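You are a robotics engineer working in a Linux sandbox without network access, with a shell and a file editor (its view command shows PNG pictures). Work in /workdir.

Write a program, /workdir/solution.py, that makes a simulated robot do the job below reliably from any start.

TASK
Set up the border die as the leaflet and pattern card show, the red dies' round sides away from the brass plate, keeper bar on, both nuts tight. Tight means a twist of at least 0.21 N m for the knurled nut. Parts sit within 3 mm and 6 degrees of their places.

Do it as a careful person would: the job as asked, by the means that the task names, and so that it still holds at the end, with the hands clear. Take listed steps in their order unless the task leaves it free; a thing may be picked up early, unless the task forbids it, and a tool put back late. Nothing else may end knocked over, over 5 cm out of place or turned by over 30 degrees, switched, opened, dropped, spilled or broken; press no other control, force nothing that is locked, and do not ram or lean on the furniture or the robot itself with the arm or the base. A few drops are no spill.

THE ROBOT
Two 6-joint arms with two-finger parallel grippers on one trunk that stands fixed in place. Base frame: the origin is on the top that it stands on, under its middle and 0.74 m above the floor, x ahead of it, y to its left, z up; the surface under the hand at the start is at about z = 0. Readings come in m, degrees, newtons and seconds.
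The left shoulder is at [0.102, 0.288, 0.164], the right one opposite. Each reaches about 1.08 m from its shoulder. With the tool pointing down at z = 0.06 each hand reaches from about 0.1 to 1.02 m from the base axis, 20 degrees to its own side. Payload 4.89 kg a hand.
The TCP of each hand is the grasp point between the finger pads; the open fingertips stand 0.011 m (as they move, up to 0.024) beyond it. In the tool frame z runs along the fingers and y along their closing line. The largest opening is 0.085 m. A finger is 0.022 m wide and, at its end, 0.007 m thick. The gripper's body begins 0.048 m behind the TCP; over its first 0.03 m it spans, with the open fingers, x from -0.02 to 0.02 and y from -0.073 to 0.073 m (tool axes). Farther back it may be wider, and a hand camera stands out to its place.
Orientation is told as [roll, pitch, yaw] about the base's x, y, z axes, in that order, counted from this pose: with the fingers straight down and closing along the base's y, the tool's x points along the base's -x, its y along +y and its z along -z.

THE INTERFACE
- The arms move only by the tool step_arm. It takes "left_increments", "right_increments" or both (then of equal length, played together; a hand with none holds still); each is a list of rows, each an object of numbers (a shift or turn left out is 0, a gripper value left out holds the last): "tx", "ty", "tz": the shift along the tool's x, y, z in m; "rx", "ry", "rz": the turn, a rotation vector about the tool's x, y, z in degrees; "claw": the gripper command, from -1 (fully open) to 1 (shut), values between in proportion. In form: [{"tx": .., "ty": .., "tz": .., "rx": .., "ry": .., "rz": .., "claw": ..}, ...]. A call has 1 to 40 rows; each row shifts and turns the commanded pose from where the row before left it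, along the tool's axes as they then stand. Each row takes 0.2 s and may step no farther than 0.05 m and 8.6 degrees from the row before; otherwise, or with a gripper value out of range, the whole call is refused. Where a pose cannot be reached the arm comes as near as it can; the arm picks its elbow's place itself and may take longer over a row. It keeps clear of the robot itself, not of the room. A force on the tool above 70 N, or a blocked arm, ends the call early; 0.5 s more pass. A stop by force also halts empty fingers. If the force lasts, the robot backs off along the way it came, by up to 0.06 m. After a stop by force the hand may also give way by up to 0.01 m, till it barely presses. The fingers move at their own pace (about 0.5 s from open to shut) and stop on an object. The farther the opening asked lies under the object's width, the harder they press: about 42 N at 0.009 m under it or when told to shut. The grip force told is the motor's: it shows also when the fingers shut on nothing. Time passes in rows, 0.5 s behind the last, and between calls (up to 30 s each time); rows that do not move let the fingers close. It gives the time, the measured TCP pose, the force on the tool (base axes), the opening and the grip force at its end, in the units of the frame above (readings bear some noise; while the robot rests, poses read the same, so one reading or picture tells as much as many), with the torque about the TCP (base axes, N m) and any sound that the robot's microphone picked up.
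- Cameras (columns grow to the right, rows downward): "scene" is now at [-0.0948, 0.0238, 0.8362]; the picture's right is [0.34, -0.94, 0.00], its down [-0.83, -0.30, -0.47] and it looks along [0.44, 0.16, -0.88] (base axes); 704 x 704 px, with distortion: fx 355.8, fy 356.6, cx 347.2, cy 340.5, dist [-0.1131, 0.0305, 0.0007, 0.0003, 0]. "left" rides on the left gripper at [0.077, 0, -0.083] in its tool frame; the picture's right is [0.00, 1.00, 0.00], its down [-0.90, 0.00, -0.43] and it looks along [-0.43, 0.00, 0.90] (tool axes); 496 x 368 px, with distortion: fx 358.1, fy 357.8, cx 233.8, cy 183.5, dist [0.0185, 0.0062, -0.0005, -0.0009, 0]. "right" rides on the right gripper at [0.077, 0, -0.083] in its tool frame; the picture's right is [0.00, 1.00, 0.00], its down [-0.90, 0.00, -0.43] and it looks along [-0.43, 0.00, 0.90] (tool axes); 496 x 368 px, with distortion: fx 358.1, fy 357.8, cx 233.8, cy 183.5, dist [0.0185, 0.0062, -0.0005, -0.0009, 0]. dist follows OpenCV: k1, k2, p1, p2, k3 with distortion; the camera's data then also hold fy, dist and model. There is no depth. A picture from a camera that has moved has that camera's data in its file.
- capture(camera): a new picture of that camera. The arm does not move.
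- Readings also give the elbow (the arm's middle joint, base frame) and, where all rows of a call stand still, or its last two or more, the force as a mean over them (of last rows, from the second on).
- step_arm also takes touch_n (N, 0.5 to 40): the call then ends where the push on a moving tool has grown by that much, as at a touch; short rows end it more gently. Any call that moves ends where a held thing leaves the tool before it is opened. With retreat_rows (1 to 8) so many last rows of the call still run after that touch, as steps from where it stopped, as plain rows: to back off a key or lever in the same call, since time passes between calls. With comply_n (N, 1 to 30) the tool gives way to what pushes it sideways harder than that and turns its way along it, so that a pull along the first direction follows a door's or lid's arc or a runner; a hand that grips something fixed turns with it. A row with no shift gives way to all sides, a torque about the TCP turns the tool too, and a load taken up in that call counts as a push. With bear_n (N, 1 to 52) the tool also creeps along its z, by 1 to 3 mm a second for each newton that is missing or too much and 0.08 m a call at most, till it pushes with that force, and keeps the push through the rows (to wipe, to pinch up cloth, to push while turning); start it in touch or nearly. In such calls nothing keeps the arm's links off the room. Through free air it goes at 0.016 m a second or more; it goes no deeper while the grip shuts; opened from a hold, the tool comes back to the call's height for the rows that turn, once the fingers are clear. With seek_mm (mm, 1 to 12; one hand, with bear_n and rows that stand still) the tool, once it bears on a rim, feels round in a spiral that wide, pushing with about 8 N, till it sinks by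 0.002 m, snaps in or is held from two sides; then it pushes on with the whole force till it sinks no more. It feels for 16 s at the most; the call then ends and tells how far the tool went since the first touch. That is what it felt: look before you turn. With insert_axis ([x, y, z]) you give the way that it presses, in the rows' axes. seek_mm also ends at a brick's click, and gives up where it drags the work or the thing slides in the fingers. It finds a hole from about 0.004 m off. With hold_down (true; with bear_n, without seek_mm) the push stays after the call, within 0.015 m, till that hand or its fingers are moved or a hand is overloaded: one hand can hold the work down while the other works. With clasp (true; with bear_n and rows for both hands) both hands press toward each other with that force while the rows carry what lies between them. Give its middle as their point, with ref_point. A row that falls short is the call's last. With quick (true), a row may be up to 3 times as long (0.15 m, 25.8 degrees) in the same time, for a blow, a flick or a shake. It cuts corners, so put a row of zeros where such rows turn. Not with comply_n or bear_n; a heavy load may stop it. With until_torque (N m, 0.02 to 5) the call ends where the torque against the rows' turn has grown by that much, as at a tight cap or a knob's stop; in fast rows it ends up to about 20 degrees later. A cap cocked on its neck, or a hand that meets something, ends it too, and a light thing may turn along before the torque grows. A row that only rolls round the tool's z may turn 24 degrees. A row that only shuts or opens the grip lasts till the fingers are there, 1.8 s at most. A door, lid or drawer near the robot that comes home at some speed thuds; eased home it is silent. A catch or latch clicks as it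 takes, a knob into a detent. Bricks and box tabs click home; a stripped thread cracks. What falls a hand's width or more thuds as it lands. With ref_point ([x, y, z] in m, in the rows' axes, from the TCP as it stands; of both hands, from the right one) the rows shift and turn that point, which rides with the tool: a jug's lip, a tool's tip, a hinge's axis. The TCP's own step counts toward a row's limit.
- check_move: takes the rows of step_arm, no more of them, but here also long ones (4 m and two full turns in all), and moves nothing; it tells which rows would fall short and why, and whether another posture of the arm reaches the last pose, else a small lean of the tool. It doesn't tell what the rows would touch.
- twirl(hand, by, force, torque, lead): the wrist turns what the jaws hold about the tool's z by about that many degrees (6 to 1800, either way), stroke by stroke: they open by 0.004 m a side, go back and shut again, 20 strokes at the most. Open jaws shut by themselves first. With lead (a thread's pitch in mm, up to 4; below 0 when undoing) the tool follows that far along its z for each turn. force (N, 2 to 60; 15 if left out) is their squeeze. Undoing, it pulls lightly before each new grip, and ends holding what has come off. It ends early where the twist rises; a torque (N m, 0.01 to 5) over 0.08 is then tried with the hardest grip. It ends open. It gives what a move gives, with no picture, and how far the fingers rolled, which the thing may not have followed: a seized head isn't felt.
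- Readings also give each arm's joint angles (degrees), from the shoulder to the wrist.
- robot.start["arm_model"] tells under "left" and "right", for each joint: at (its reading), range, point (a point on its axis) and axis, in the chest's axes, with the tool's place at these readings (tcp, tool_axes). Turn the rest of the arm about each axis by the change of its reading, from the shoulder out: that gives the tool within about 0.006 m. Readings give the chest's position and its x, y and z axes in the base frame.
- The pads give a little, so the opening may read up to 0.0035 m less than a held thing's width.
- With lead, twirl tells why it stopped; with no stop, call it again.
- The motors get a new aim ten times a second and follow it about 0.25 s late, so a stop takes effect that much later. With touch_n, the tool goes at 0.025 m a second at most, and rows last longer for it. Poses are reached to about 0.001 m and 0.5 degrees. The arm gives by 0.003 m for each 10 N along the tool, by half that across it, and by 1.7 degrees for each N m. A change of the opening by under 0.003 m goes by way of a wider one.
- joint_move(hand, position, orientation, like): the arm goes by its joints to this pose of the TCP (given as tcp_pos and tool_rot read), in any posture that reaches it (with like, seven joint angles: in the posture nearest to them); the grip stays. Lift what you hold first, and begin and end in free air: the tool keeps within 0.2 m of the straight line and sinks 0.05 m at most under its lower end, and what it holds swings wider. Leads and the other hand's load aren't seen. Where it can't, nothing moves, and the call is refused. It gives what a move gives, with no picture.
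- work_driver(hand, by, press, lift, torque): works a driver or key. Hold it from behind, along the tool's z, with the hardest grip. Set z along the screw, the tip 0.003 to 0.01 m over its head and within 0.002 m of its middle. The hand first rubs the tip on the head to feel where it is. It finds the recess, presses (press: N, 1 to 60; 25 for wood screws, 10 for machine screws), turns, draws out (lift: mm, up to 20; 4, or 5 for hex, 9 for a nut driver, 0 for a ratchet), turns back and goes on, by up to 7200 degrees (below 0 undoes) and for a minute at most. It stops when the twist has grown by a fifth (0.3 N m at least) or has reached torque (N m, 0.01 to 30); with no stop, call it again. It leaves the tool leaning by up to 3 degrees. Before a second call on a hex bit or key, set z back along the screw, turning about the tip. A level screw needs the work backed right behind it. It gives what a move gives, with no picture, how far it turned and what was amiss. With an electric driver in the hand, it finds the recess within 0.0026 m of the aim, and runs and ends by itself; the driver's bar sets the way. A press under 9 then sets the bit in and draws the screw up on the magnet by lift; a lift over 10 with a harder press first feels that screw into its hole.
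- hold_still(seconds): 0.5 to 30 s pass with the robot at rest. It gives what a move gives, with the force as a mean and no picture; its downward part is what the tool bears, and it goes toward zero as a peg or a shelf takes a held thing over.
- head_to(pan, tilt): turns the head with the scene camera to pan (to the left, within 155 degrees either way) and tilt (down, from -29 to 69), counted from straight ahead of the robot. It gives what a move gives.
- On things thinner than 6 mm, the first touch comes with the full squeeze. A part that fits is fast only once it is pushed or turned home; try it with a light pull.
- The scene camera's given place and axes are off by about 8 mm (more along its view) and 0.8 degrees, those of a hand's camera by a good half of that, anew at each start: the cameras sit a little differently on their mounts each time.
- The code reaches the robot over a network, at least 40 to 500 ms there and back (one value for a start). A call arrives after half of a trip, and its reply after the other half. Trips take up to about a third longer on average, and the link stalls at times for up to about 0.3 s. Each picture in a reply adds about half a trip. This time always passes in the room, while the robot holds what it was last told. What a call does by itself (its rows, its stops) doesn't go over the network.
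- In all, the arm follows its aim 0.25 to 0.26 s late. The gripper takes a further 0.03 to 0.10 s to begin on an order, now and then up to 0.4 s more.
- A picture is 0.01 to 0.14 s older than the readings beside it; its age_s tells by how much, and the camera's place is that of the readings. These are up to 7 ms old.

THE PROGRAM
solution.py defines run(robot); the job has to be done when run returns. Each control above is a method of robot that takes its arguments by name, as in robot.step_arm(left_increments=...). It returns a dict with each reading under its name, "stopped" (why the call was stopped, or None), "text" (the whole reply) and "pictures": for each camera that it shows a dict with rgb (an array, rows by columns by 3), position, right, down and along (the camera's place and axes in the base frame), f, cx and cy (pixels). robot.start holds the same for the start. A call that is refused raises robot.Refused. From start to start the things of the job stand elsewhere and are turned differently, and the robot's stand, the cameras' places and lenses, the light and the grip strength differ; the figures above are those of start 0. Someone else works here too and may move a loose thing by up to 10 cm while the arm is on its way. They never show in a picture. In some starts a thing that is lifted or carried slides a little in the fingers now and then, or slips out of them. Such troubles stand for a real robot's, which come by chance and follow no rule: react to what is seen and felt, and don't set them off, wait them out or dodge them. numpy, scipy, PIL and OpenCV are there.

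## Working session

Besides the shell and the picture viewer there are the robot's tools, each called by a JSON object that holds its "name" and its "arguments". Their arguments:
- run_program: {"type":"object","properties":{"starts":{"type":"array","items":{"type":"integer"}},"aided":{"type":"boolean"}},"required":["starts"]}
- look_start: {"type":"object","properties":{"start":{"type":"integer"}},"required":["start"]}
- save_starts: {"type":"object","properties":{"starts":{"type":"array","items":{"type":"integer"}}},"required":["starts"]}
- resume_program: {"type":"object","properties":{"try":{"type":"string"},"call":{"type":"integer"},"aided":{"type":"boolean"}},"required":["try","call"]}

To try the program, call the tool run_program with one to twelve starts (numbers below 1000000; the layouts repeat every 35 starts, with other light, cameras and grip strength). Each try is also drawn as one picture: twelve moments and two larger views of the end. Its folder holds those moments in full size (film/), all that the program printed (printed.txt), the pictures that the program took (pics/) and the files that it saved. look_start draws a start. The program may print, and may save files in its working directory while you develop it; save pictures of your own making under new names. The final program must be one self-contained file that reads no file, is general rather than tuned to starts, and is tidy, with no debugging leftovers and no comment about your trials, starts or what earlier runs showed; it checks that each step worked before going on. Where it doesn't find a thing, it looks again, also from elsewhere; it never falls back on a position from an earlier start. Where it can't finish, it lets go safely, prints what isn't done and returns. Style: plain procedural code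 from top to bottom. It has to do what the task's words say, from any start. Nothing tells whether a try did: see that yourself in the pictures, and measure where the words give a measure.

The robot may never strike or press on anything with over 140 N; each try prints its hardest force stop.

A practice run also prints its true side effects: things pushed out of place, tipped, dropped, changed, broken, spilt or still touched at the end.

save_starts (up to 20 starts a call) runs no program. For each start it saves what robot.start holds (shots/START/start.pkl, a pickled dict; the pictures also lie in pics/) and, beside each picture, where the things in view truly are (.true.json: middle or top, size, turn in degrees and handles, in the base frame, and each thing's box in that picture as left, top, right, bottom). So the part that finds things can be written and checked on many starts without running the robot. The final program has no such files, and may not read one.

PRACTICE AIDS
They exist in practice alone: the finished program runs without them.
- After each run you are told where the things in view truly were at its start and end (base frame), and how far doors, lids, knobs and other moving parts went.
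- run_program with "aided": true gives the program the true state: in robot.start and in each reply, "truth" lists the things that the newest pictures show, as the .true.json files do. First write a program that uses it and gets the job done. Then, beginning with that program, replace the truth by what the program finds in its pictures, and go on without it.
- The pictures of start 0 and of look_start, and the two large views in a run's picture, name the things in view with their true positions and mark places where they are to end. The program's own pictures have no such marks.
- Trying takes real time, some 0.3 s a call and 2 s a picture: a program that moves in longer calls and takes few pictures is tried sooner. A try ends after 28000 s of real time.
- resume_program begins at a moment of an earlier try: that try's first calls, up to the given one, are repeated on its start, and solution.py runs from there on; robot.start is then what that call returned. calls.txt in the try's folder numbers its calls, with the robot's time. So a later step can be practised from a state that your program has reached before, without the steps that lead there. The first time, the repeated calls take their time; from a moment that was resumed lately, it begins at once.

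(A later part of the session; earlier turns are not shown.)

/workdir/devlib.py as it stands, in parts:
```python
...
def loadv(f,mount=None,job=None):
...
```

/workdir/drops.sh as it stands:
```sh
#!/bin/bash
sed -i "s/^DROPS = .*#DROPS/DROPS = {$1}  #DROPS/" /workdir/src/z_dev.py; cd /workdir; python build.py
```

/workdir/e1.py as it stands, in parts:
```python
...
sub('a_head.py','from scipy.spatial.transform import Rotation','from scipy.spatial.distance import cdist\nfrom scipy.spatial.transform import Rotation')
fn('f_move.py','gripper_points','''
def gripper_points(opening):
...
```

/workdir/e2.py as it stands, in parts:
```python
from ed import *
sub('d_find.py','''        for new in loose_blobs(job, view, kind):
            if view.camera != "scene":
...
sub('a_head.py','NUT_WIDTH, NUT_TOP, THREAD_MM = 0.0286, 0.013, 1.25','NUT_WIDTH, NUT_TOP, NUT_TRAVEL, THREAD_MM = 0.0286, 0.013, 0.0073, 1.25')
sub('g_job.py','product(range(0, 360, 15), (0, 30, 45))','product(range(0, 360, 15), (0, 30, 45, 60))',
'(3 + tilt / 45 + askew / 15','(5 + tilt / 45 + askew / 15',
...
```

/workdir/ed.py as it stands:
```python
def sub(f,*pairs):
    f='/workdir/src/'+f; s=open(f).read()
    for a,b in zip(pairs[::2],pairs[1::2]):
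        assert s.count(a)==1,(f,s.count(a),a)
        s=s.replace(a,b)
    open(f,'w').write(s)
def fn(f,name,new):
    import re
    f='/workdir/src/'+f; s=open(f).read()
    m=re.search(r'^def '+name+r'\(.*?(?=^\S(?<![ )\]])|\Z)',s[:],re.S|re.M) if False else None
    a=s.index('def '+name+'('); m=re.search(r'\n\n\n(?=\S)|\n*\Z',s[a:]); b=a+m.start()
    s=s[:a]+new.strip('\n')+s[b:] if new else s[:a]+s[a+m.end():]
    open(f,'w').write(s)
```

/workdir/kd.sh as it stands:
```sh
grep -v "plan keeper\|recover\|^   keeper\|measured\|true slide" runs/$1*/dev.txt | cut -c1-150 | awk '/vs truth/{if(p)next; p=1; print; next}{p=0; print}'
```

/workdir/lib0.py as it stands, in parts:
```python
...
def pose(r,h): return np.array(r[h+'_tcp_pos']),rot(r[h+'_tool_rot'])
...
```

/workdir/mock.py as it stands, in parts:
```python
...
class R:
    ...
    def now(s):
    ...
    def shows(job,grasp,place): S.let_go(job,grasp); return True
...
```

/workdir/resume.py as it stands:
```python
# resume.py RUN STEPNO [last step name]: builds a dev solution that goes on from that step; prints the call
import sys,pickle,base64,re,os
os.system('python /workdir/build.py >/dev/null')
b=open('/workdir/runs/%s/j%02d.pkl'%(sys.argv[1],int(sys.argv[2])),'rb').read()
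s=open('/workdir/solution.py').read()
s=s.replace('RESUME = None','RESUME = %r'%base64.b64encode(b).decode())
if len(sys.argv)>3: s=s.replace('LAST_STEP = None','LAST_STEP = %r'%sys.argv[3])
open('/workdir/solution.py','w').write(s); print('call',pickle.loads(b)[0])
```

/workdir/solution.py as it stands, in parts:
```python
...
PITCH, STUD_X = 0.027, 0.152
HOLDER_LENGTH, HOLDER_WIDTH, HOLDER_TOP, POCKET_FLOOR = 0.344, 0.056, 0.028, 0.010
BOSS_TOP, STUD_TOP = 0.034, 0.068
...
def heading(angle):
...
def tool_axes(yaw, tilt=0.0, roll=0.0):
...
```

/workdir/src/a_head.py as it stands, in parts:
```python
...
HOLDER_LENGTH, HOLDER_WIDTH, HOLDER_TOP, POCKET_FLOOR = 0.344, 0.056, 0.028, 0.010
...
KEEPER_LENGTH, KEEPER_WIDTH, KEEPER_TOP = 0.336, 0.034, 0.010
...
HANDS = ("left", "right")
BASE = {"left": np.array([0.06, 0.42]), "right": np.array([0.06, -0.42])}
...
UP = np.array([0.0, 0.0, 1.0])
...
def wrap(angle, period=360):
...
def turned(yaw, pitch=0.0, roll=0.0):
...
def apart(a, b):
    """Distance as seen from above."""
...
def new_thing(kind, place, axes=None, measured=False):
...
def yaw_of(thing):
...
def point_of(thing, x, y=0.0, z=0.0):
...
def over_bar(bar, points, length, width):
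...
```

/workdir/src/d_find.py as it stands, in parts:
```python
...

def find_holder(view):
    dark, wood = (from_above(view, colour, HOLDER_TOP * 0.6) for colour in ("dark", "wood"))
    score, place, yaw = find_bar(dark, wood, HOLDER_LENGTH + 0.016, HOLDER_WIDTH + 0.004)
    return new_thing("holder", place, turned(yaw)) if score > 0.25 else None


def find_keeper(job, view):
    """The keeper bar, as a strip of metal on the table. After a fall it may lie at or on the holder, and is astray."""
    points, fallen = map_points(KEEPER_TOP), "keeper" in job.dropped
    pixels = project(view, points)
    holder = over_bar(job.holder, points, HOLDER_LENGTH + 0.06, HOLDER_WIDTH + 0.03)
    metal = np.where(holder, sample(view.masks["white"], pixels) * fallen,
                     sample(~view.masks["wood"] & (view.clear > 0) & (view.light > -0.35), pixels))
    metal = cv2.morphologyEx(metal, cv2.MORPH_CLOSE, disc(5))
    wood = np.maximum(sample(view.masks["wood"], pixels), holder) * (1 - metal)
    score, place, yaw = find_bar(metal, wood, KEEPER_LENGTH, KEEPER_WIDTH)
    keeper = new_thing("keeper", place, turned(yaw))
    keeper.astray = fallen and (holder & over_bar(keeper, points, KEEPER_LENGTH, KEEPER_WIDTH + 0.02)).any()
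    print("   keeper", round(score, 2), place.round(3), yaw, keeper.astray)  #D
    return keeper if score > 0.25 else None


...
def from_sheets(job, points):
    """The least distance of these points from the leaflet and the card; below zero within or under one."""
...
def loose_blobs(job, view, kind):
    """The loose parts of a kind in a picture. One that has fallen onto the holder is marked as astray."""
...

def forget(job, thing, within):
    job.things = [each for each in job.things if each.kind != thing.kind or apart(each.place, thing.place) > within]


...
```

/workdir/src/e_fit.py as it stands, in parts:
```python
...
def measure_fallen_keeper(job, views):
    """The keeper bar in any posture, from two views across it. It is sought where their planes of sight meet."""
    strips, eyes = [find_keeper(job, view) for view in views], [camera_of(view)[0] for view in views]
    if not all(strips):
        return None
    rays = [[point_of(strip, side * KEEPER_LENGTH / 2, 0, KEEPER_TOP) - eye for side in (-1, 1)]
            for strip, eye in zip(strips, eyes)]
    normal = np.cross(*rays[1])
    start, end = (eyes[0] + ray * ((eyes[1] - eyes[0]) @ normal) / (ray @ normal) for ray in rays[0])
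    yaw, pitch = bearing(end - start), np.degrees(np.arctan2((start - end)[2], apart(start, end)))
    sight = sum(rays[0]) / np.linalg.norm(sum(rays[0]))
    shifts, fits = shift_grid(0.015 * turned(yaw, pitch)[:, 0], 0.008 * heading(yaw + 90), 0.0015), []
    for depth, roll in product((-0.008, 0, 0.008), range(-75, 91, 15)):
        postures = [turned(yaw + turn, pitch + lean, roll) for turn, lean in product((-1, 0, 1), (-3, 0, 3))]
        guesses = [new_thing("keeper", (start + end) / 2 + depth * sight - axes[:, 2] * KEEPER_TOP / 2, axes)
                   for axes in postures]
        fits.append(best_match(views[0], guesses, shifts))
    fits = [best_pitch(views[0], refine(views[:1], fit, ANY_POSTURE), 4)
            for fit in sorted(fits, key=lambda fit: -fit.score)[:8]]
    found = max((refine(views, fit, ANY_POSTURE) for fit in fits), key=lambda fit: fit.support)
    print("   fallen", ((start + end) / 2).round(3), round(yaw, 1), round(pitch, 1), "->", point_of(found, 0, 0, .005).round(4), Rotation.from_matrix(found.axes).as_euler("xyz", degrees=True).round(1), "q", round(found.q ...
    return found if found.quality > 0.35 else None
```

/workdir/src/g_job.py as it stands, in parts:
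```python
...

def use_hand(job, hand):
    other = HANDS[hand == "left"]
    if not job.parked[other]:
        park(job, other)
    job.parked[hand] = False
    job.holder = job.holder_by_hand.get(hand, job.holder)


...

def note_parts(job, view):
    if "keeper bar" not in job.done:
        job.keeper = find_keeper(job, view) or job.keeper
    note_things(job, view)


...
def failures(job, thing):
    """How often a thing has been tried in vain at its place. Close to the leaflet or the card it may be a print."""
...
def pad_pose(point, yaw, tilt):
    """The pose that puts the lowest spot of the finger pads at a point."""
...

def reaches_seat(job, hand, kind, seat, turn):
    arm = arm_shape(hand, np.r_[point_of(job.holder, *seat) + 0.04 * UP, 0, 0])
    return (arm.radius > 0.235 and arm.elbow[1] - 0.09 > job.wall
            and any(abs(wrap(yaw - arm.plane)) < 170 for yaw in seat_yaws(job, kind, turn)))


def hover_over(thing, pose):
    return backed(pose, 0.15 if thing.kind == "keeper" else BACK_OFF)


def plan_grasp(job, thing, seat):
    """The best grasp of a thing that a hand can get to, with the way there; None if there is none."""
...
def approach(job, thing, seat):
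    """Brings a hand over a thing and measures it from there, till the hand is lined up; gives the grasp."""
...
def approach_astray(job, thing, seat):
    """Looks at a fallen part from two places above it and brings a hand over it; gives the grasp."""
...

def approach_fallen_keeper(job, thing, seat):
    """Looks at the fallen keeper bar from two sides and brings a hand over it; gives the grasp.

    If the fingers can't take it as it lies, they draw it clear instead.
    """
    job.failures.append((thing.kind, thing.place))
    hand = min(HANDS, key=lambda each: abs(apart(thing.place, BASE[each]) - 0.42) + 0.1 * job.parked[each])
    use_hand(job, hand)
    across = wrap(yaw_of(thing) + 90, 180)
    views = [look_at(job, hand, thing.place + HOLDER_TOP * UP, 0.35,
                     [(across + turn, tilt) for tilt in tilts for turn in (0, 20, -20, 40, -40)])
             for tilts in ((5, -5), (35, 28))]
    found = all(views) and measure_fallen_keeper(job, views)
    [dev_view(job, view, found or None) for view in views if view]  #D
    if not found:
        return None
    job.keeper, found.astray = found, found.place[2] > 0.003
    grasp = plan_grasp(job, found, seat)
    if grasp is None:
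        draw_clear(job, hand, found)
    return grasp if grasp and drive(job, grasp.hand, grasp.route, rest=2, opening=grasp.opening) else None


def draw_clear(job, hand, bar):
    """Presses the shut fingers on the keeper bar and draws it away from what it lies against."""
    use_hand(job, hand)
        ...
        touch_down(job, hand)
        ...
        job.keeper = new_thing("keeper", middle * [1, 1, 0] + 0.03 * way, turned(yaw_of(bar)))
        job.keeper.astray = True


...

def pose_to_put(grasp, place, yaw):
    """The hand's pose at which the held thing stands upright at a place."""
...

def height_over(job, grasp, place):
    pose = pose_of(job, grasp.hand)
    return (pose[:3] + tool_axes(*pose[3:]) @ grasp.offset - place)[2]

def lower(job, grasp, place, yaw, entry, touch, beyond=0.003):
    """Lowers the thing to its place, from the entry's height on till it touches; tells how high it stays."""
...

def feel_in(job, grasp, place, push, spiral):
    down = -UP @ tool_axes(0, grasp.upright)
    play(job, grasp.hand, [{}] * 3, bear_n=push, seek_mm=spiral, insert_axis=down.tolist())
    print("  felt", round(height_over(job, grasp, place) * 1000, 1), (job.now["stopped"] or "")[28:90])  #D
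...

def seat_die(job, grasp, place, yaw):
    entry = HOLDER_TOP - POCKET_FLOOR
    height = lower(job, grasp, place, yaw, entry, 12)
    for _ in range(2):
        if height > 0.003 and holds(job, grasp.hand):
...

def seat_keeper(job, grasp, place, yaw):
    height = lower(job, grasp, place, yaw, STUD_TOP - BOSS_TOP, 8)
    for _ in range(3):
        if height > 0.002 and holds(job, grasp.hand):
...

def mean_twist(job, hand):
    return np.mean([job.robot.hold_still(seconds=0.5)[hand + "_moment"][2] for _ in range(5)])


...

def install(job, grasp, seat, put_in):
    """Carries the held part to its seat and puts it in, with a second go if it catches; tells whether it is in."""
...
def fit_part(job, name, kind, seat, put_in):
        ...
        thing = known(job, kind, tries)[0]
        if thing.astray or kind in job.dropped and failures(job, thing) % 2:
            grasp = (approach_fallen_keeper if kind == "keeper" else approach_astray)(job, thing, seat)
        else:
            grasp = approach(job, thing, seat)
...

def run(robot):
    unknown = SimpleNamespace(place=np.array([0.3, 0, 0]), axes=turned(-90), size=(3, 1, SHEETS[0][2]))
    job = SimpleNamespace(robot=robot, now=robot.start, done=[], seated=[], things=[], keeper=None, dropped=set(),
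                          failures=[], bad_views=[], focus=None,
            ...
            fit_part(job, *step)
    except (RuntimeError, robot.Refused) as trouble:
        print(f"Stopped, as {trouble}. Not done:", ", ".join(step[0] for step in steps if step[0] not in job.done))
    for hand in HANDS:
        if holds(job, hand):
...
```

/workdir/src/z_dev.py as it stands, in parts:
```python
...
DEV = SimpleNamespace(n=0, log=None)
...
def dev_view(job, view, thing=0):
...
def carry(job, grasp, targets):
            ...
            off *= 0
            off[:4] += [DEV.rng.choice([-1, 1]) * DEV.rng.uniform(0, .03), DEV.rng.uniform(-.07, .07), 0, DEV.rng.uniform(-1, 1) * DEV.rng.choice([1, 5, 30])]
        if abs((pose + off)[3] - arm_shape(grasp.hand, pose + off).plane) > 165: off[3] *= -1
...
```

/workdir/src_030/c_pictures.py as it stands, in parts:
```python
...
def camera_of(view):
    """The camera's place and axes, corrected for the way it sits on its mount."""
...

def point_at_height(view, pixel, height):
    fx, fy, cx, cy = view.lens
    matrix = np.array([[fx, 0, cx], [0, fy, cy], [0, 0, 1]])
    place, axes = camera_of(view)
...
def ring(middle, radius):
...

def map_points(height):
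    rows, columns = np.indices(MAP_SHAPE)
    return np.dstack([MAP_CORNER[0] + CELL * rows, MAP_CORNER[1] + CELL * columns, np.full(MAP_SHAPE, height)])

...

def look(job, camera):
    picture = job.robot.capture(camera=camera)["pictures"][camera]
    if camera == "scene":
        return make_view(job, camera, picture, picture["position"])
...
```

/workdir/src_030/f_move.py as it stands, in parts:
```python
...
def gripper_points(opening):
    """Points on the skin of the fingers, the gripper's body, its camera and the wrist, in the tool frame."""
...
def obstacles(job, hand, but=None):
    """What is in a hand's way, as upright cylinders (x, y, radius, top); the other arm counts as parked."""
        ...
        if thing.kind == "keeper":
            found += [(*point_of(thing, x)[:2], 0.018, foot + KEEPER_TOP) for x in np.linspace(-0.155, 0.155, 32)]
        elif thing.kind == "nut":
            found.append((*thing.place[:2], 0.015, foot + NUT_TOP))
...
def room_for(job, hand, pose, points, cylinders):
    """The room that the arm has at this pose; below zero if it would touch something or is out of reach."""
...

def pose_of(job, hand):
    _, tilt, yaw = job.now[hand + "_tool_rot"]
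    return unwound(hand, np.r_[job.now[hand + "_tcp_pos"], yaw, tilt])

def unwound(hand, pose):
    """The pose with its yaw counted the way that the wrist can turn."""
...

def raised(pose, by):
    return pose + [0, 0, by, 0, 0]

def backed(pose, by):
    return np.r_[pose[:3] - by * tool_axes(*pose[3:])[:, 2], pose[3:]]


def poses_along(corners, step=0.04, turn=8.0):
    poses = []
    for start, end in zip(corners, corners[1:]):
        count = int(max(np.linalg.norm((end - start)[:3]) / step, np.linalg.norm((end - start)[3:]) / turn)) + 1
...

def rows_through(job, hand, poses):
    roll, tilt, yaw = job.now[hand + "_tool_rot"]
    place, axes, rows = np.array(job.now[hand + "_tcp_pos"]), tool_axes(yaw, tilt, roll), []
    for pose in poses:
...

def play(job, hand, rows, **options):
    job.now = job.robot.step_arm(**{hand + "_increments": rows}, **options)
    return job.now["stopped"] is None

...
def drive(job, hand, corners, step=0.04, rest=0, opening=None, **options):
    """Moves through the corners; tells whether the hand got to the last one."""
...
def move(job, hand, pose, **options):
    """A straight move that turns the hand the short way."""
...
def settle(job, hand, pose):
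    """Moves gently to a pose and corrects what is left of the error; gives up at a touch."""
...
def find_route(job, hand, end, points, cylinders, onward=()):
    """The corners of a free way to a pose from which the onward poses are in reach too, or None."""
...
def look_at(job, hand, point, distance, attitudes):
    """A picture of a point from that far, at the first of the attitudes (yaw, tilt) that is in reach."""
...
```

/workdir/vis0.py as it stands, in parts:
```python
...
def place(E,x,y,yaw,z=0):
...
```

```bash
cd /workdir && python - <<'E'
from ed import *
sub('d_find.py','''    keeper = new_thing("keeper", place, turned(yaw))
    keeper.astray = fallen and (holder & over_bar(keeper, points, KEEPER_LENGTH, KEEPER_WIDTH + 0.02)).any()
    print("   keeper", round(score, 2), place.round(3), yaw, keeper.astray)  #D
    return keeper if score > 0.25 else None
''','''    print("   keeper", round(score, 2), place.round(3), yaw)  #D
    return new_thing("keeper", place, turned(yaw)) if score > 0.25 else None
''','''After a fall it may lie at or on the holder, and is astray.''','''After a fall it may also lie on the holder.''')
fn('g_job.py','approach_fallen_keeper','''
def approach_fallen_keeper(job, thing, seat):
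    """Looks at the fallen keeper bar from two sides and brings a hand over it; gives the grasp.

    If the fingers can't take it as it lies, they draw it clear instead.
    """
    hand = min(HANDS, key=lambda each: abs(apart(thing.place, BASE[each]) - 0.42) + 0.1 * job.parked[each])
    use_hand(job, hand)
    across = wrap(yaw_of(thing) + 90, 180)
    views = [look_at(job, hand, thing.place * [1, 1, 0] + HOLDER_TOP * UP, 0.35,
                     [(across + turn, tilt) for tilt in tilts for turn in (0, 20, -20, 40, -40)])
             for tilts in ((5, -5), (35, 28))]
    found = all(views) and measure_fallen_keeper(job, views)
    [dev_view(job, view, found or None) for view in views if view]  #D
    if not found:
        return approach(job, thing, seat)
    job.keeper = found
    grasp = plan_grasp(job, found, seat)
    if grasp and drive(job, grasp.hand, grasp.route, rest=2, opening=grasp.opening):
        return grasp
    job.failures.append((found.kind, found.place))
    draw_clear(job, hand, found)
    return None
''')
sub('g_job.py','''        job.keeper.astray = True
''','',
'''        if thing.astray or kind in job.dropped and failures(job, thing) % 2:
            grasp = (approach_fallen_keeper if kind == "keeper" else approach_astray)(job, thing, seat)
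''','''        if kind == "keeper" and kind in job.dropped:
            grasp = approach_fallen_keeper(job, thing, seat)
        elif thing.astray or kind in job.dropped and failures(job, thing) % 2:
            grasp = approach_astray(job, thing, seat)
''')
sub('f_move.py','''            found += [(*point_of(thing, x)[:2], 0.018, foot + KEEPER_TOP) for x in np.linspace(-0.155, 0.155, 32)]
''','''            found += [(x, y, 0.018, z + KEEPER_TOP) for x, y, z in np.linspace(point_of(thing, -0.155), point_of(thing, 0.155), 32)]
''')
sub('z_dev.py','DEV.rng.uniform(0, .03), DEV.rng.uniform(-.07, .07), 0, DEV.rng.uniform(-1, 1) * DEV.rng.choice([1, 5, 30])]','DEV.rng.uniform(0, .04), DEV.rng.uniform(-.12, .12), 0, DEV.rng.uniform(-1, 1) * DEV.rng.choice([10, 25, 40])]')
E
./drops.sh '"keeper": (1, 9), "seed": 3'; python resume.py 028_start64 9 "keeper bar"
```

```text
1735 lines
call 392
```

{"name": "resume_program", "arguments": {"try": "028_start64", "call": 392, "aided": true}}

```text
start 64: the program ran to its end; ended at 1061 s after 519 calls; force stops 0; side effects: none; picture: runs/033_start64/film.png
truly, at the start (base frame, m): red scale die middle [0.418, 0.147, 0.025], turned -80.0 degrees; yellow dot die middle [0.355, -0.363, 0.025], turned -21.0 degrees; red scale die middle [0.264, -0.442, 0.025], turned 145.0 degrees; blue ring die middle [0.224, 0.326, 0.025], turned -31.0 degrees; green star die middle [0.403, 0.234, 0.025], turned 93.0 degrees; blue ring die middle [0.161, -0.202, 0.025], turned -91.0 degrees; red scale die middle [0.13, -0.289, 0.025], turned 131.0 degrees; yellow dot die middle [0.158, -0.051, 0.025], turned -89.0 degrees; red scale die middle [0.392, -0.302, 0.025], turned -37.0 degrees; keeper bar middle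 [0.248, -0.075, 0.005], turned -86.0 degrees; knurled nut middle [0.246, 0.13, 0.007], turned -32.0 degrees; knurled nut middle [0.232, -0.37, 0.007], turned -144.0 degrees; die leaflet middle [0.611, -0.016, 0.133], turned -74.0 degrees; pattern card middle [0.613, -0.5, 0.05], turned -69.0 degrees; white line die middle [0.32, -0.42, 0.025], turned -96.0 degrees; white line die middle [0.255, 0.22, 0.025], turned 7.0 degrees
truly, at the end (base frame, m): red scale die middle [0.325, -0.154, 0.035], turned -89.0 degrees; yellow dot die middle [0.325, -0.181, 0.035], turned 0.0 degrees; red scale die middle [0.325, -0.208, 0.035], turned -90.0 degrees; blue ring die middle [0.325, -0.127, 0.035], turned 0.0 degrees; green star die middle [0.325, -0.1, 0.035], turned 180.0 degrees; blue ring die middle [0.325, -0.073, 0.035], turned 0.0 degrees; red scale die middle [0.325, 0.008, 0.035], turned -90.0 degrees; yellow dot die middle [0.325, -0.019, 0.035], turned -90.0 degrees; red scale die middle [0.325, -0.046, 0.035], turned -90.0 degrees; keeper bar middle [0.267, -0.041, 0.017], turned -99.0 degrees; knurled nut middle [0.246, 0.13, 0.007], turned -32.0 degrees; knurled nut middle [0.232, -0.37, 0.007], turned -144.0 degrees
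calls 519 cpu 90 ['Stopped, as no keeper bar was found that a hand could take. Not done: keeper bar, nut 1, n']
```

```bash
cd /workdir && ./kd.sh 033 | head -90
```

```text
== keeper bar 496.6
   vs truth #3 [ 0.3 -0.8 -0.3] yaw 0.5 tilt 0
  took 0.0342 23.1 [ 0.0002 -0.      0.0252] [-0.1, 0.0, 0.9]
  DROP keeper [-0.001 -0.045  0.     7.265 -0.   ] [([0.275, -0.149, 0.005], -91.0, 0)]
   fallen [ 0.274 -0.152 -0.001] -90.5 3.0 -> [ 0.2751 -0.1493  0.0046] [  0.2   0.2 -90.7] q 0.67
   vs truth #27 [ 0.1 -0.3 -0.4] yaw 0.3 tilt 0
  draw [ 0.27  -0.15   0.034 -0.3    0.   ] [-1.    0.01 -0.  ]
  drew [ 0.236 -0.148  0.034 -0.3   -0.4  ] [3.9, -1.5, 10.8] None
   fallen [ 0.241 -0.15   0.01 ] -93.0 -0.0 -> [ 0.2412 -0.1483  0.0044] [ -0.5   0.1 -92.3] q 0.68
   vs truth #38 [-0.8 -0.3 -0.6] yaw -0.3 tilt 0
  took 0.0338 23.0 [-0.0006 -0.      0.027 ] [0.5, 0.1, 0.5]
  DROP keeper [ 0.026 -0.018  0.     8.517 -0.   ] [([0.397, -0.122, 0.005], -91.0, 180)]
   fallen [ 0.396 -0.12   0.01 ] -90.0 0.0 -> [ 0.3972 -0.1218  0.0037] [ -0.8  -0.  -90.9] q 0.66
   vs truth #69 [ 0.2  0.2 -1.3] yaw 0.1 tilt 180
  took 0.0341 23.0 [-0.0005 -0.      0.0261] [-0.6, -0.8, 1.2]
  DROP keeper [ -0.015   0.094   0.    -12.727  -0.   ] [([0.259, -0.009, 0.005], -103.0, 180)]
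   fallen [ 0.258 -0.01   0.01 ] -102.0 0.0 -> [ 0.2586 -0.0092  0.0041] [  -0.7    0.  -102.7] q 0.66
   vs truth #102 [-0.4 -0.2 -0.9] yaw 0.3 tilt 180
  took 0.0342 22.5 [-0.0293  0.      0.0264] [0.1, -0.8, 1.8]
  DROP keeper [ -0.039   0.05    0.    -23.868   0.   ] [([0.267, -0.041, 0.017], -99.0, 90)]
search keeper
search keeper
search keeper
search keeper
search keeper
Stopped, as no keeper bar was found that a hand could take. Not done: keeper bar, nut 1, nut 2
```

```bash
cd /workdir && R=runs/033_start64; grep -A22 "23.868" $R/dev.txt | cut -c1-60 | paste - - ; ls $R/*.jpg | sed -n 9,14p; python mm.py v/k1.png 0.6 2 $(ls $R/d*.jpg | sed -n '11,12p')
```

```text
  DROP keeper [ -0.039   0.05    0.    -23.868   0.   ] [([0	  recover None 0.0001
   keeper 0.15 [ 0.255 -0.105  0.   ] -97.5	search keeper
   keeper 0.42 [ 0.273 -0.042  0.   ] -99.0	   keeper 0.27 [ 0.271 -0.041  0.   ] -100.5
   keeper 0.13 [ 0.267 -0.041  0.   ] -100.5	   keeper 0.25 [ 0.271 -0.041  0.   ] -100.5
   keeper 0.12 [ 0.267 -0.041  0.   ] -100.5	search keeper
   keeper 0.42 [ 0.273 -0.042  0.   ] -99.0	   keeper 0.43 [ 0.273 -0.042  0.   ] -99.0
   keeper 0.06 [0.32  0.632 0.   ] -174.0	   keeper 0.04 [-0.058  0.694  0.   ] -37.5
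   keeper 0.02 [-0.161  0.249  0.   ] -123.0	   keeper 0.17 [ 0.272 -0.05   0.   ] -99.0
   keeper 0.03 [0.624 0.103 0.   ] -16.5	   keeper 0.01 [0.096 0.17  0.   ] -165.0
   keeper 0.02 [0.699 0.7   0.   ] -156.0	   keeper 0.02 [0.115 0.766 0.   ] -69.0
   keeper 0.01 [0.4   0.735 0.   ] -48.0	   keeper 0.05 [0.555 0.065 0.   ] -121.5
   keeper 0.11 [ 0.257 -0.092  0.   ] -100.5	
runs/033_start64/d072.jpg
runs/033_start64/d099.jpg
runs/033_start64/d102.jpg
runs/033_start64/d105.jpg
runs/033_start64/d132.jpg
runs/033_start64/d140.jpg
```

View /workdir/v/k1.png

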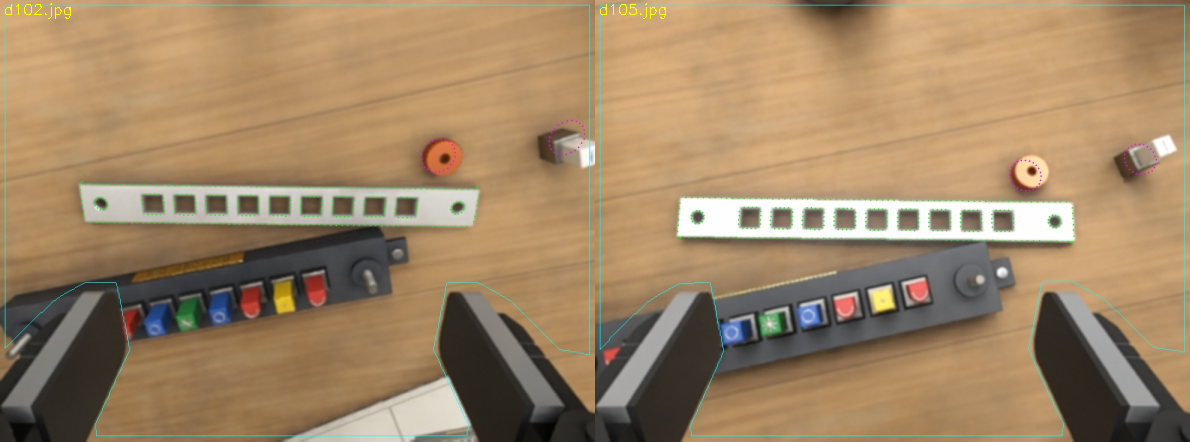

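```bash
cd /workdir && R=runs/033_start64; ls $R/d*.jpg | sed -n '13,20p'; python mm.py v/k1.png 0.5 3 $(ls $R/d*.jpg | sed -n '13p;15,16p')
```

```text
runs/033_start64/d132.jpg
runs/033_start64/d140.jpg
runs/033_start64/d143.jpg
runs/033_start64/d146.jpg
runs/033_start64/d149.jpg
runs/033_start64/d232.jpg
runs/033_start64/d235.jpg
runs/033_start64/d238.jpg
```

View /workdir/v/k1.png

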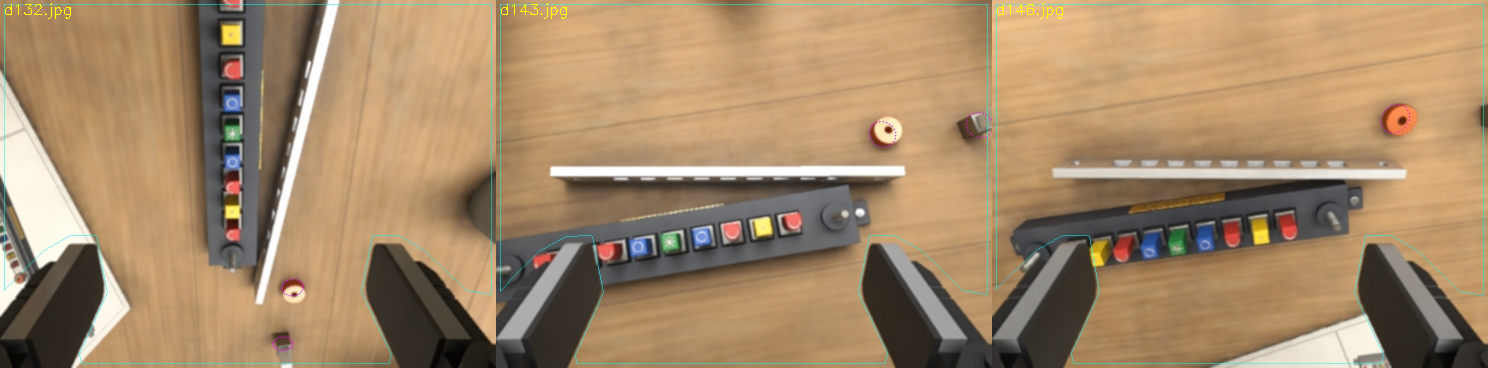

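```bash
cd /workdir && python - <<'E'
from ed import *
sub('d_find.py','''    return new_thing("keeper", place, turned(yaw)) if score > 0.25 else None''','''    return new_thing("keeper", place, turned(yaw)) if score > (0.08 if fallen else 0.25) else None''',
'After a fall it may also lie on the holder.','After a fall it may stand on edge or lie on the holder.')
E
python build.py; cat > v/tk.py <<'E'
import sys; sys.path.insert(0,'/workdir')
from devlib import *
import time
R=glob.glob('runs/%s*'%sys.argv[1])[0]
for a in sys.argv[2:]:
    a=a.split(','); vs=[loadv('%s/v%03d.pkl'%(R,int(n))) for n in a]; t=time.time()
    f=measure_fallen_keeper(vs[0].job,vs); print([(t['centre'],t['yaw'],t['tilt']) for t in vs[0].truth or [] if t['name'][:3]=='kee'], round(time.time()-t,1))
E
python v/tk.py 033 143,146 235,238 102,105
```

```text
1735 lines
   keeper 0.13 [ 0.267 -0.041  0.   ] -100.5
   keeper 0.25 [ 0.271 -0.041  0.   ] -100.5
   fallen [ 0.268 -0.041  0.018] -100.5 0.0 -> [ 0.266  -0.051   0.0165] [ 62.4   0.1 -99. ] q 0.38
[([0.267, -0.041, 0.017], -99.0, 90)] 4.0
   keeper 0.13 [ 0.266 -0.044  0.   ] -100.5
   keeper 0.25 [ 0.271 -0.041  0.   ] -100.5
   fallen [ 0.267 -0.045  0.018] -100.5 0.0 -> [ 0.2679 -0.0398  0.0166] [ 62.8  -0.1 -99. ] q 0.36
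[([0.267, -0.041, 0.017], -99.0, 90)] 3.8
   keeper 0.74 [ 0.258 -0.01   0.   ] -102.0
   keeper 0.82 [ 0.258 -0.01   0.   ] -102.0
   fallen [ 0.258 -0.01   0.01 ] -102.0 0.0 -> [ 0.2586 -0.0092  0.0041] [  -0.7    0.  -102.7] q 0.66
[([0.259, -0.009, 0.005], -103.0, 180)] 3.2
```

```bash
cd /workdir && python - <<'E'
from ed import *
sub('e_fit.py','''    return found if found.quality > 0.35 else None''','''    return found if found.quality > 0.28 else None''')
E
python resume.py 028_start64 9 "keeper bar"
```

```text
call 392
```

{"name": "resume_program", "arguments": {"try": "028_start64", "call": 392, "aided": true}}

```text
start 64: the program ran to its end; ended at 1012 s after 385 calls; force stops 0; side effects: none; picture: runs/034_start64/film.png
truly, at the start (base frame, m): red scale die middle [0.418, 0.147, 0.025], turned -80.0 degrees; yellow dot die middle [0.355, -0.363, 0.025], turned -21.0 degrees; red scale die middle [0.264, -0.442, 0.025], turned 145.0 degrees; blue ring die middle [0.224, 0.326, 0.025], turned -31.0 degrees; green star die middle [0.403, 0.234, 0.025], turned 93.0 degrees; blue ring die middle [0.161, -0.202, 0.025], turned -91.0 degrees; red scale die middle [0.13, -0.289, 0.025], turned 131.0 degrees; yellow dot die middle [0.158, -0.051, 0.025], turned -89.0 degrees; red scale die middle [0.392, -0.302, 0.025], turned -37.0 degrees; keeper bar middle [0.248, -0.075, 0.005], turned -86.0 degrees; knurled nut middle [0.246, 0.13, 0.007], turned -32.0 degrees; knurled nut middle [0.232, -0.37, 0.007], turned -144.0 degrees; die leaflet middle [0.611, -0.016, 0.133], turned -74.0 degrees; pattern card middle [0.613, -0.5, 0.05], turned -69.0 degrees; white line die middle [0.32, -0.42, 0.025], turned -96.0 degrees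; white line die middle [0.255, 0.22, 0.025], turned 7.0 degrees
truly, at the end (base frame, m): red scale die middle [0.325, -0.154, 0.035], turned -89.0 degrees; yellow dot die middle [0.325, -0.181, 0.035], turned 0.0 degrees; red scale die middle [0.325, -0.208, 0.035], turned -90.0 degrees; blue ring die middle [0.325, -0.127, 0.035], turned 0.0 degrees; green star die middle [0.325, -0.1, 0.035], turned -180.0 degrees; blue ring die middle [0.325, -0.073, 0.035], turned 0.0 degrees; red scale die middle [0.325, 0.008, 0.035], turned -90.0 degrees; yellow dot die middle [0.325, -0.019, 0.035], turned -90.0 degrees; red scale die middle [0.325, -0.046, 0.035], turned -90.0 degrees; keeper bar middle [0.324, -0.1, 0.039], turned -90.0 degrees; knurled nut middle [0.22, 0.133, 0.007], turned -32.0 degrees; knurled nut middle [0.232, -0.37, 0.007], turned -144.0 degrees
calls 385 cpu 75 ['Stopped, as enough. Not done: nut 1, nut 2\n']
```

```bash
cd /workdir && ./kd.sh 034 | tail -n +18 | head -90
```

```text
   vs truth #104 [-0.5 -0.5 -1.4] yaw 0.5 tilt 0
  draw [ 0.262  0.018  0.034 -2.2    0.2  ] [-1.    0.04 -0.  ]
  drew [ 0.229  0.02   0.034 -2.3   -0.1  ] [4.8, 1.5, 11.7] None
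   fallen [0.234 0.017 0.01 ] -99.0 0.0 -> [0.2334 0.0177 0.0045] [ -0.9   0.  -99.2] q 0.64
   vs truth #115 [-0.6 -0.3 -0.5] yaw -0.2 tilt 0
  took 0.0337 22.9 [0.0002 0.     0.026 ] [-0.2, 0.1, 0.1]
  DROP keeper [ -0.012   0.033   0.    -21.828   0.   ] [([0.251, -0.052, 0.005], -94.0, 0)]
   fallen [ 0.251 -0.05   0.01 ] -93.0 0.0 -> [ 0.2504 -0.0521  0.0042] [ -0.4   0.  -93.7] q 0.67
   vs truth #147 [-0.6 -0.1 -0.8] yaw 0.3 tilt 0
  took 0.0001 17.5 [0.0002 0.     0.0263] [-0.8, 0.6, -0.1]
   fallen [ 0.173 -0.086  0.01 ] -93.0 -0.0 -> [ 0.1714 -0.0872  0.0045] [ -2.1   0.1 -93.3] q 0.65
   vs truth #167 [-0.6 -0.2 -0.5] yaw -0.3 tilt 0
  took 0.034 22.5 [0.0001 0.     0.026 ] [0.5, -0.1, 0.0]
  DROP keeper [-0.021  0.083  0.     9.853  0.   ] [([0.239, -0.025, 0.012], -92.0, 177)]
   fallen [ 0.238 -0.03   0.013] -92.0 2.9 -> [ 0.2387 -0.0245  0.0106] [ -1.3   2.  -92.2] q 0.54
   vs truth #198 [-0.3  0.5 -1.4] yaw -0.2 tilt 177
  took 0.034 22.3 [0.0105 0.     0.0258] [0.5, 0.0, 1.0]
  DROP keeper [ -0.031  -0.028   0.    -13.179  -0.   ] [([0.268, -0.126, 0.005], -90.0, 180)]
   fallen [ 0.267 -0.124  0.002] -90.0 0.0 -> [ 0.2674 -0.1255  0.0046] [ -1.2  -0.1 -90.2] q 0.65
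   vs truth #229 [-0.6  0.5 -0.4] yaw -0.2 tilt 180
  draw [ 0.264 -0.123  0.034 -0.2   -0.1  ] [-1.  0. -0.]
  drew [ 0.231 -0.123  0.034 -0.2   -0.5  ] [3.7, 0.5, 11.0] None
   fallen [ 0.235 -0.121  0.003] -89.5 -3.0 -> [ 0.2341 -0.1254  0.0044] [ -1.3  -0.  -89.1] q 0.67
   vs truth #240 [-0.9 -0.4 -0.6] yaw -0.1 tilt 180
  took 0.034 22.9 [ 0.0004 -0.      0.0259] [-0.4, 0.9, -0.1]
  DROP keeper [ 0.027  0.093  0.    16.154 -0.   ] [([0.391, 0.017, 0.005], -71.0, 0)]
   fallen [0.392 0.016 0.01 ] -70.5 0.0 -> [0.3904 0.0167 0.0043] [ -2.5   0.  -71. ] q 0.66
   vs truth #273 [-0.6 -0.3 -0.7] yaw 0.0 tilt 0
  took 0.034 22.8 [-0.0152  0.      0.0262] [1.0, 0.5, 0.1]
  DROP keeper [ -0.022  -0.064   0.    -15.422   0.   ] [([0.274, -0.155, 0.017], -90.0, 90)]
search keeper
   fallen [ 0.276 -0.152  0.018] -91.5 0.0 -> [ 0.2785 -0.14    0.0289] [-58.3  -2.8 -90.8] q 0.3
   vs truth #310 [ 4.5 15.  11.9] yaw -0.8 tilt 90
  draw [ 0.27  -0.14   0.058 -0.9    0.1  ] [-1.    0.01 -0.  ]
  drew [ 0.236 -0.139  0.042 -0.8    0.   ] [-0.4, -0.5, 0.3] None
   fallen [ 0.253 -0.153  0.01 ] -88.5 0.0 -> [ 0.2541 -0.1552  0.005 ] [ -0.6   0.1 -89.4] q 0.69
   vs truth #321 [-0.9 -0.2  0. ] yaw -0.4 tilt 180
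  took 0.0343 22.9 [-0.0002 -0.      0.0251] [-0.7, 0.5, 0.5]
  DROP keeper [ 0.026 -0.025  0.     7.446 -0.   ] [([0.397, -0.114, 0.005], -88.0, 0)]
   fallen [ 0.396 -0.113  0.01 ] -88.5 0.0 -> [ 0.3965 -0.1136  0.0042] [ -2.3  -0.  -88.1] q 0.61
   vs truth #354 [-0.5  0.4 -0.8] yaw -0.1 tilt 0
  took 0.034 22.8 [-0.0003 -0.      0.0256] [-1.0, 0.4, -0.5]
  hold [ 0.1  0.  -1.1] 0.2 q 0.55 0.58 63 66 0.034
   vs truth #375 [0.4 0.  0.5] yaw 0.2 tilt 0
  lowered -0.3 [-0.5  0.2 -0.3  0.   0. ] True [-0.2, -0.8, -2.5]
   vs truth #383 [ 0.5  0.2 -0. ] yaw 0.1 tilt 0
  shows [-0.0003  0.0001  0.    ] 0.7
Stopped, as enough. Not done: nut 1, nut 2
```

```bash
cd /workdir && python - <<'E'
from ed import *
sub('e_fit.py','''    return found if found.quality > 0.28 else None''','''    return found if found.quality > 0.22 else None''','range(-75, 91, 15)','range(-90, 91, 15)')
sub('g_job.py','''    grasp = plan_grasp(job, found, seat)
    if grasp and drive(job, grasp.hand, grasp.route, rest=2, opening=grasp.opening):
        return grasp
    job.failures''','''    grasp = found.quality > 0.4 and plan_grasp(job, found, seat)
    if grasp and drive(job, grasp.hand, grasp.route, rest=2, opening=grasp.opening):
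        return grasp
    job.failures''')
E
./drops.sh ""; python build.py final; awk 'length>120{print FILENAME": "FNR": "$0}' src/[a-y]_*.py | grep -v '#D$'; python -m pyflakes solution.py 2>&1 | head
```

```text
1735 lines
1560 lines
src/d_find.py: 140:     if blob.kind in ("yellow", "nut") and over_bar(plate, point_at_height(view, blob.pixel, HOLDER_TOP / 2), 0.1, 0.014):
src/d_find.py: 142:     if blob.kind == "white" and job.keeper and over_bar(job.keeper, blob.place, KEEPER_LENGTH + 0.03, KEEPER_WIDTH + 0.02):
src/d_find.py: 169:             if kind == "white" and any(old.kind in job.dropped and apart(old.place, new.place) < 0.035 for old in job.things):
src/f_move.py: 15:         points += [np.interp(z, (-0.25, -0.17), (0.065, 0.047)) * heading(angle) + z * UP for angle in range(0, 360, 30)]
src/f_move.py: 50:             found += [(x, y, 0.018, z + KEEPER_TOP) for x, y, z in np.linspace(point_of(thing, -0.155), point_of(thing, 0.155), 32)]
src/f_move.py: 196:         if all(room_for(job, hand, pose, points, cylinders) > needed for pose in poses_along([start] + corners, 0.03, 15)):
src/g_job.py: 40:         holder.place, holder.axes = np.r_[rough.place[:2] + values[6:8], 0], turned(yaw_of(rough) + np.degrees(values[8]))
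src/g_job.py: 131:     things = [thing for thing in job.things + [job.keeper] if thing and thing.kind == kind and failures(job, thing) < tries]
src/g_job.py: 132:     return sorted(things, key=lambda thing: (not thing.astray, failures(job, thing) // 2, apart(thing.place, job.focus)))
src/g_job.py: 167:     options = [(0, pad_pose(shank, head, 50), 0.032, -40, False), (0.5, pad_pose(shank, head + 180, -40), 0.032, 50, False)]
src/g_job.py: 236:             cost += (2 if thing.measured else 0.5) * job.parked[hand] + 0.003 * abs(unwound(hand, pose)[3] - pose_of(job, hand)[3])
src/g_job.py: 237:             cost += 3 * sum(apart(hover, tried) < 0.03 and abs(wrap(hover[3] - tried[3])) < 50 for tried in job.bad_views)
src/g_job.py: 243:         grasp.route = find_route(job, grasp.hand, grasp.hover, gripper_points(grasp.opening), obstacles(job, grasp.hand), [grasp.pose])
src/g_job.py: 287:         near = [blob for blob in (loose_blobs(job, view, thing.kind) if view else []) if apart(blob.place, thing.place) < 0.04]
src/g_job.py: 387:     return np.vstack([gripper_points(job.now[grasp.hand + "_grip_width"]), grasp.offset + under @ tool_axes(0, grasp.upright)])
src/g_job.py: 439:     if (move(job, hand, raised(pose, pose_of(job, hand)[2] - pose[2])) and settle(job, hand, raised(pose, entry + 0.005))):
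src/g_job.py: 667:     steps += [(f"nut {number}", "nut", (x, 0, BOSS_TOP + KEEPER_TOP), seat_nut) for number, x in ((1, -STUD_X), (2, STUD_X))]
python3.13: No module named pyflakes
```

```bash
cd /workdir && python - <<'E'
from ed import *
sub('d_find.py',
'''    if blob.kind in ("yellow", "nut") and over_bar(plate, point_at_height(view, blob.pixel, HOLDER_TOP / 2), 0.1, 0.014):
        return True
    if blob.kind == "white" and job.keeper and over_bar(job.keeper, blob.place, KEEPER_LENGTH + 0.03, KEEPER_WIDTH + 0.02):
        return True
    return (from_sheets(job, np.linspace(camera_of(view)[0], blob.place, 200)) < -0.004
''','''    on_plate = over_bar(plate, point_at_height(view, blob.pixel, HOLDER_TOP / 2), 0.1, 0.014)
    on_keeper = job.keeper and over_bar(job.keeper, blob.place, KEEPER_LENGTH + 0.03, KEEPER_WIDTH + 0.02)
    return (blob.kind in ("yellow", "nut") and on_plate or blob.kind == "white" and on_keeper
            or from_sheets(job, np.linspace(camera_of(view)[0], blob.place, 200)) < -0.004
''',
'''            if kind == "white" and any(old.kind in job.dropped and apart(old.place, new.place) < 0.035 for old in job.things):
''','''            near = [old.kind for old in job.things if apart(old.place, new.place) < 0.035]
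            if kind == "white" and job.dropped.intersection(near):
''')
sub('f_move.py',
'''        points += [np.interp(z, (-0.25, -0.17), (0.065, 0.047)) * heading(angle) + z * UP for angle in range(0, 360, 30)]
''','''        points += list(ring(z * UP, np.interp(z, (-0.25, -0.17), (0.065, 0.047)))[::2])
''',
'''            found += [(x, y, 0.018, z + KEEPER_TOP) for x, y, z in np.linspace(point_of(thing, -0.155), point_of(thing, 0.155), 32)]
''','''            line = np.linspace(point_of(thing, -0.155), point_of(thing, 0.155), 32)
            found += [(x, y, 0.018, z + KEEPER_TOP) for x, y, z in line]
''',
'''        if all(room_for(job, hand, pose, points, cylinders) > needed for pose in poses_along([start] + corners, 0.03, 15)):
''','''        way = poses_along([start] + corners, 0.03, 15)
        if all(room_for(job, hand, pose, points, cylinders) > needed for pose in way):
''',
'''def pose_of(job, hand):
''','''def pose_of(job, hand):
    """The hand's pose at the last reading."""
''',
'''def raised(pose, by):''','''def raised(pose, by):''',
'''def backed(pose, by):
''','''def backed(pose, by):
    """The pose drawn back along the fingers."""
''',
'''def poses_along(corners, step=0.04, turn=8.0):
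''','''def poses_along(corners, step=0.04, turn=8.0):
    """Poses on the straight ways from corner to corner, at most a step and a turn apart."""
''',
'''def rows_through(job, hand, poses):
''','''def rows_through(job, hand, poses):
    """The rows of increments that take a hand from where it is through these poses."""
''',
'''def play(job, hand, rows, **options):
''','''def play(job, hand, rows, **options):
    """Runs rows on one arm; tells whether they ran to their end."""
''')
sub('g_job.py',
'''        holder.place, holder.axes = np.r_[rough.place[:2] + values[6:8], 0], turned(yaw_of(rough) + np.degrees(values[8]))
''','''        holder.place = np.r_[rough.place[:2] + values[6:8], 0]
        holder.axes = turned(yaw_of(rough) + np.degrees(values[8]))
''',
'''    things = [thing for thing in job.things + [job.keeper] if thing and thing.kind == kind and failures(job, thing) < tries]
    return sorted(things, key=lambda thing: (not thing.astray, failures(job, thing) // 2, apart(thing.place, job.focus)))
''','''    things = [each for each in job.things + [job.keeper] if each and each.kind == kind and failures(job, each) < tries]
    return sorted(things, key=lambda each: (not each.astray, failures(job, each) // 2, apart(each.place, job.focus)))
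''',
'''    options = [(0, pad_pose(shank, head, 50), 0.032, -40, False), (0.5, pad_pose(shank, head + 180, -40), 0.032, 50, False)]
''','''    options = [(0, pad_pose(shank, head, 50), 0.032, -40, False),
               (0.5, pad_pose(shank, head + 180, -40), 0.032, 50, False)]
''',
'''            cost += (2 if thing.measured else 0.5) * job.parked[hand] + 0.003 * abs(unwound(hand, pose)[3] - pose_of(job, hand)[3])
            cost += 3 * sum(apart(hover, tried) < 0.03 and abs(wrap(hover[3] - tried[3])) < 50 for tried in job.bad_views)
''','''            cost += (2 if thing.measured else 0.5) * job.parked[hand]
            cost += 0.003 * abs(unwound(hand, pose)[3] - pose_of(job, hand)[3])
            cost += 3 * sum(apart(hover, bad) < 0.03 and abs(wrap(hover[3] - bad[3])) < 50 for bad in job.bad_views)
''',
'''        grasp.route = find_route(job, grasp.hand, grasp.hover, gripper_points(grasp.opening), obstacles(job, grasp.hand), [grasp.pose])
''','''        grasp.route = find_route(job, grasp.hand, grasp.hover, gripper_points(grasp.opening),
                                 obstacles(job, grasp.hand), [grasp.pose])
''',
'''        near = [blob for blob in (loose_blobs(job, view, thing.kind) if view else []) if apart(blob.place, thing.place) < 0.04]
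''','''        near = view and [blob for blob in loose_blobs(job, view, thing.kind) if apart(blob.place, thing.place) < 0.04]
''',
'''    return np.vstack([gripper_points(job.now[grasp.hand + "_grip_width"]), grasp.offset + under @ tool_axes(0, grasp.upright)])
''','''    gripper = gripper_points(job.now[grasp.hand + "_grip_width"])
    return np.vstack([gripper, grasp.offset + under @ tool_axes(0, grasp.upright)])
''',
'''    if (move(job, hand, raised(pose, pose_of(job, hand)[2] - pose[2])) and settle(job, hand, raised(pose, entry + 0.005))):
''','''    lined_up = move(job, hand, raised(pose, pose_of(job, hand)[2] - pose[2]))
    if lined_up and settle(job, hand, raised(pose, entry + 0.005)):
''',
'''    steps += [(f"nut {number}", "nut", (x, 0, BOSS_TOP + KEEPER_TOP), seat_nut) for number, x in ((1, -STUD_X), (2, STUD_X))]
''','''    steps += [(name, "nut", (x, 0, BOSS_TOP + KEEPER_TOP), seat_nut)
              for name, x in (("first nut", -STUD_X), ("second nut", STUD_X))]
''',
'''    except (RuntimeError, robot.Refused) as trouble:
        print(f"Stopped, as {trouble}. Not done:", ", ".join(step[0] for step in steps if step[0] not in job.done))
''','''    except Exception as trouble:
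        import traceback; traceback.print_exc(file=__import__("sys").stdout)  #D
        print(f"Stopped: {trouble}. Not done:", ", ".join(step[0] for step in steps if step[0] not in job.done))
''',
'''def use_hand(job, hand):
''','''def use_hand(job, hand):
    """Makes way for this hand by parking the other one."""
''',
'''def note_parts(job, view):
''','''def note_parts(job, view):
    """Brings the places of all loose parts, the keeper bar too, up to date with a picture."""
''',
'''def hover_over(thing, pose):
''','''def hover_over(thing, pose):
    """The pose from which the hand's camera looks at a thing before the hand goes in."""
''',
'''def reaches_seat(job, hand, kind, seat, turn):
''','''def reaches_seat(job, hand, kind, seat, turn):
    """Whether this hand can seat a thing that it holds turned by that much."""
''',
'''def height_over(job, grasp, place):
''','''def height_over(job, grasp, place):
    """How high the held thing is over a place."""
''',
'''def feel_in(job, grasp, place, push, spiral):
''','''def feel_in(job, grasp, place, push, spiral):
    """Feels round for the seat while pushing down; tells how high the thing stays."""
''',
'''def seat_die(job, grasp, place, yaw):
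    entry = HOLDER_TOP - POCKET_FLOOR
    height = lower(job, grasp, place, yaw, entry, 12)
''','''def seat_die(job, grasp, place, yaw):
    """Lowers a die into its pocket; tells whether it went down."""
    height = lower(job, grasp, place, yaw, HOLDER_TOP - POCKET_FLOOR, 12)
''',
'''def seat_keeper(job, grasp, place, yaw):
''','''def seat_keeper(job, grasp, place, yaw):
    """Lowers the keeper bar over the studs and the dies; tells whether it went down."""
''',
'''def mean_twist(job, hand):
''','''def mean_twist(job, hand):
    """The wrist's torque about the upright, as a mean that evens out its noise."""
''',
'''def pose_to_put(''','''def pose_to_put(''',
'''def seat_die(job, grasp, place, yaw):''','''# ---------------------------------------------------------------- seating the parts

def seat_die(job, grasp, place, yaw):''',
'''def install(job''','''# ---------------------------------------------------------------- the job

def install(job''')
E
grep -n 'ring(' src/c_pictures.py; grep -n "nut 1\|Stopped" st.py slips.py mock.py resume.py | head; python build.py final; awk 'length>120' solution.py | wc -l; python - <<'E'
import ast,re
s=open('/workdir/solution.py').read(); t=ast.parse(s)
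names=[n.name for n in t.body if isinstance(n,ast.FunctionDef)]+[x.id for n in t.body if isinstance(n,ast.Assign) for tt in n.targets for x in ast.walk(tt) if isinstance(x,ast.Name)]
print([n for n in names if len(re.findall(r'\b'+n+r'\b',s))<2])
print([n.name for n in t.body if isinstance(n,ast.FunctionDef) and not ast.get_docstring(n)])
print(re.findall(r'\n{4,}(.{30})',s), re.findall(r'[^\n]\n\n?(def .{20}|# ---.{70})',s))
E
```

```text
77:def ring(middle, radius):
st.py:10:        if re.match(r'\s*(slid|astray|recover|search|Stopped|!!|tighten|Trace|DROP)',l): show=True
1586 lines
0
['map_value', 'run']
['wrap', 'heading', 'bearing', 'turned', 'tool_axes', 'new_thing', 'yaw_of', 'point_of', 'over_bar', 'box_outline', 'round_outline', 'edge_rows', 'prism_edges', 'hole_edges', 'build_models', 'given_axes', 'point_at_height', 'ring', 'map_points', 'map_value', 'from_above', 'disc', 'look', 'find_holder', 'forget', 'raised', 'claw_for', 'set_opening', 'holds', 'run']
[] ['def wrap(angle, period=3', 'def box_outline(length, ', 'def given_axes(picture):', 'def best_on_map(grids, y', 'def visible_edges(view, ', 'def gripper_points(openi', 'def holder_views(job, ha', 'def pad_pose(point, yaw,', 'def pose_to_put(grasp, p', 'def seat_die(job, grasp,', 'def install(job, grasp, ']
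```

```bash
cd /workdir && python - <<'E'
from ed import *
fn('c_pictures.py','map_value','')
sub('c_pictures.py','''def look(job, camera):
''','''def look(job, camera):
    """A new view from the head's or a hand's camera; in a hand's view the fingers are marked as not clear."""
''','''def point_at_height(view, pixel, height):
''','''def point_at_height(view, pixel, height):
    """The point at this height that a pixel shows."""
''','''def map_points(height):
''','''def map_points(height):
    """The points of the map's cells, at this height over the table."""
''')
sub('d_find.py','''def find_holder(view):
''','''def find_holder(view):
    """The holder, as a dark bar on the table."""
''','''def forget(job, thing, within):
''','''def forget(job, thing, within):
    """Strikes the things of this kind that are that close to it from the list."""
''')
sub('g_job.py','''def run(robot):
''','''def run(robot):
    """Does the job step by step, and leaves both hands empty and clear of it."""
''')
E
python build.py
```

```text
1763 lines
```

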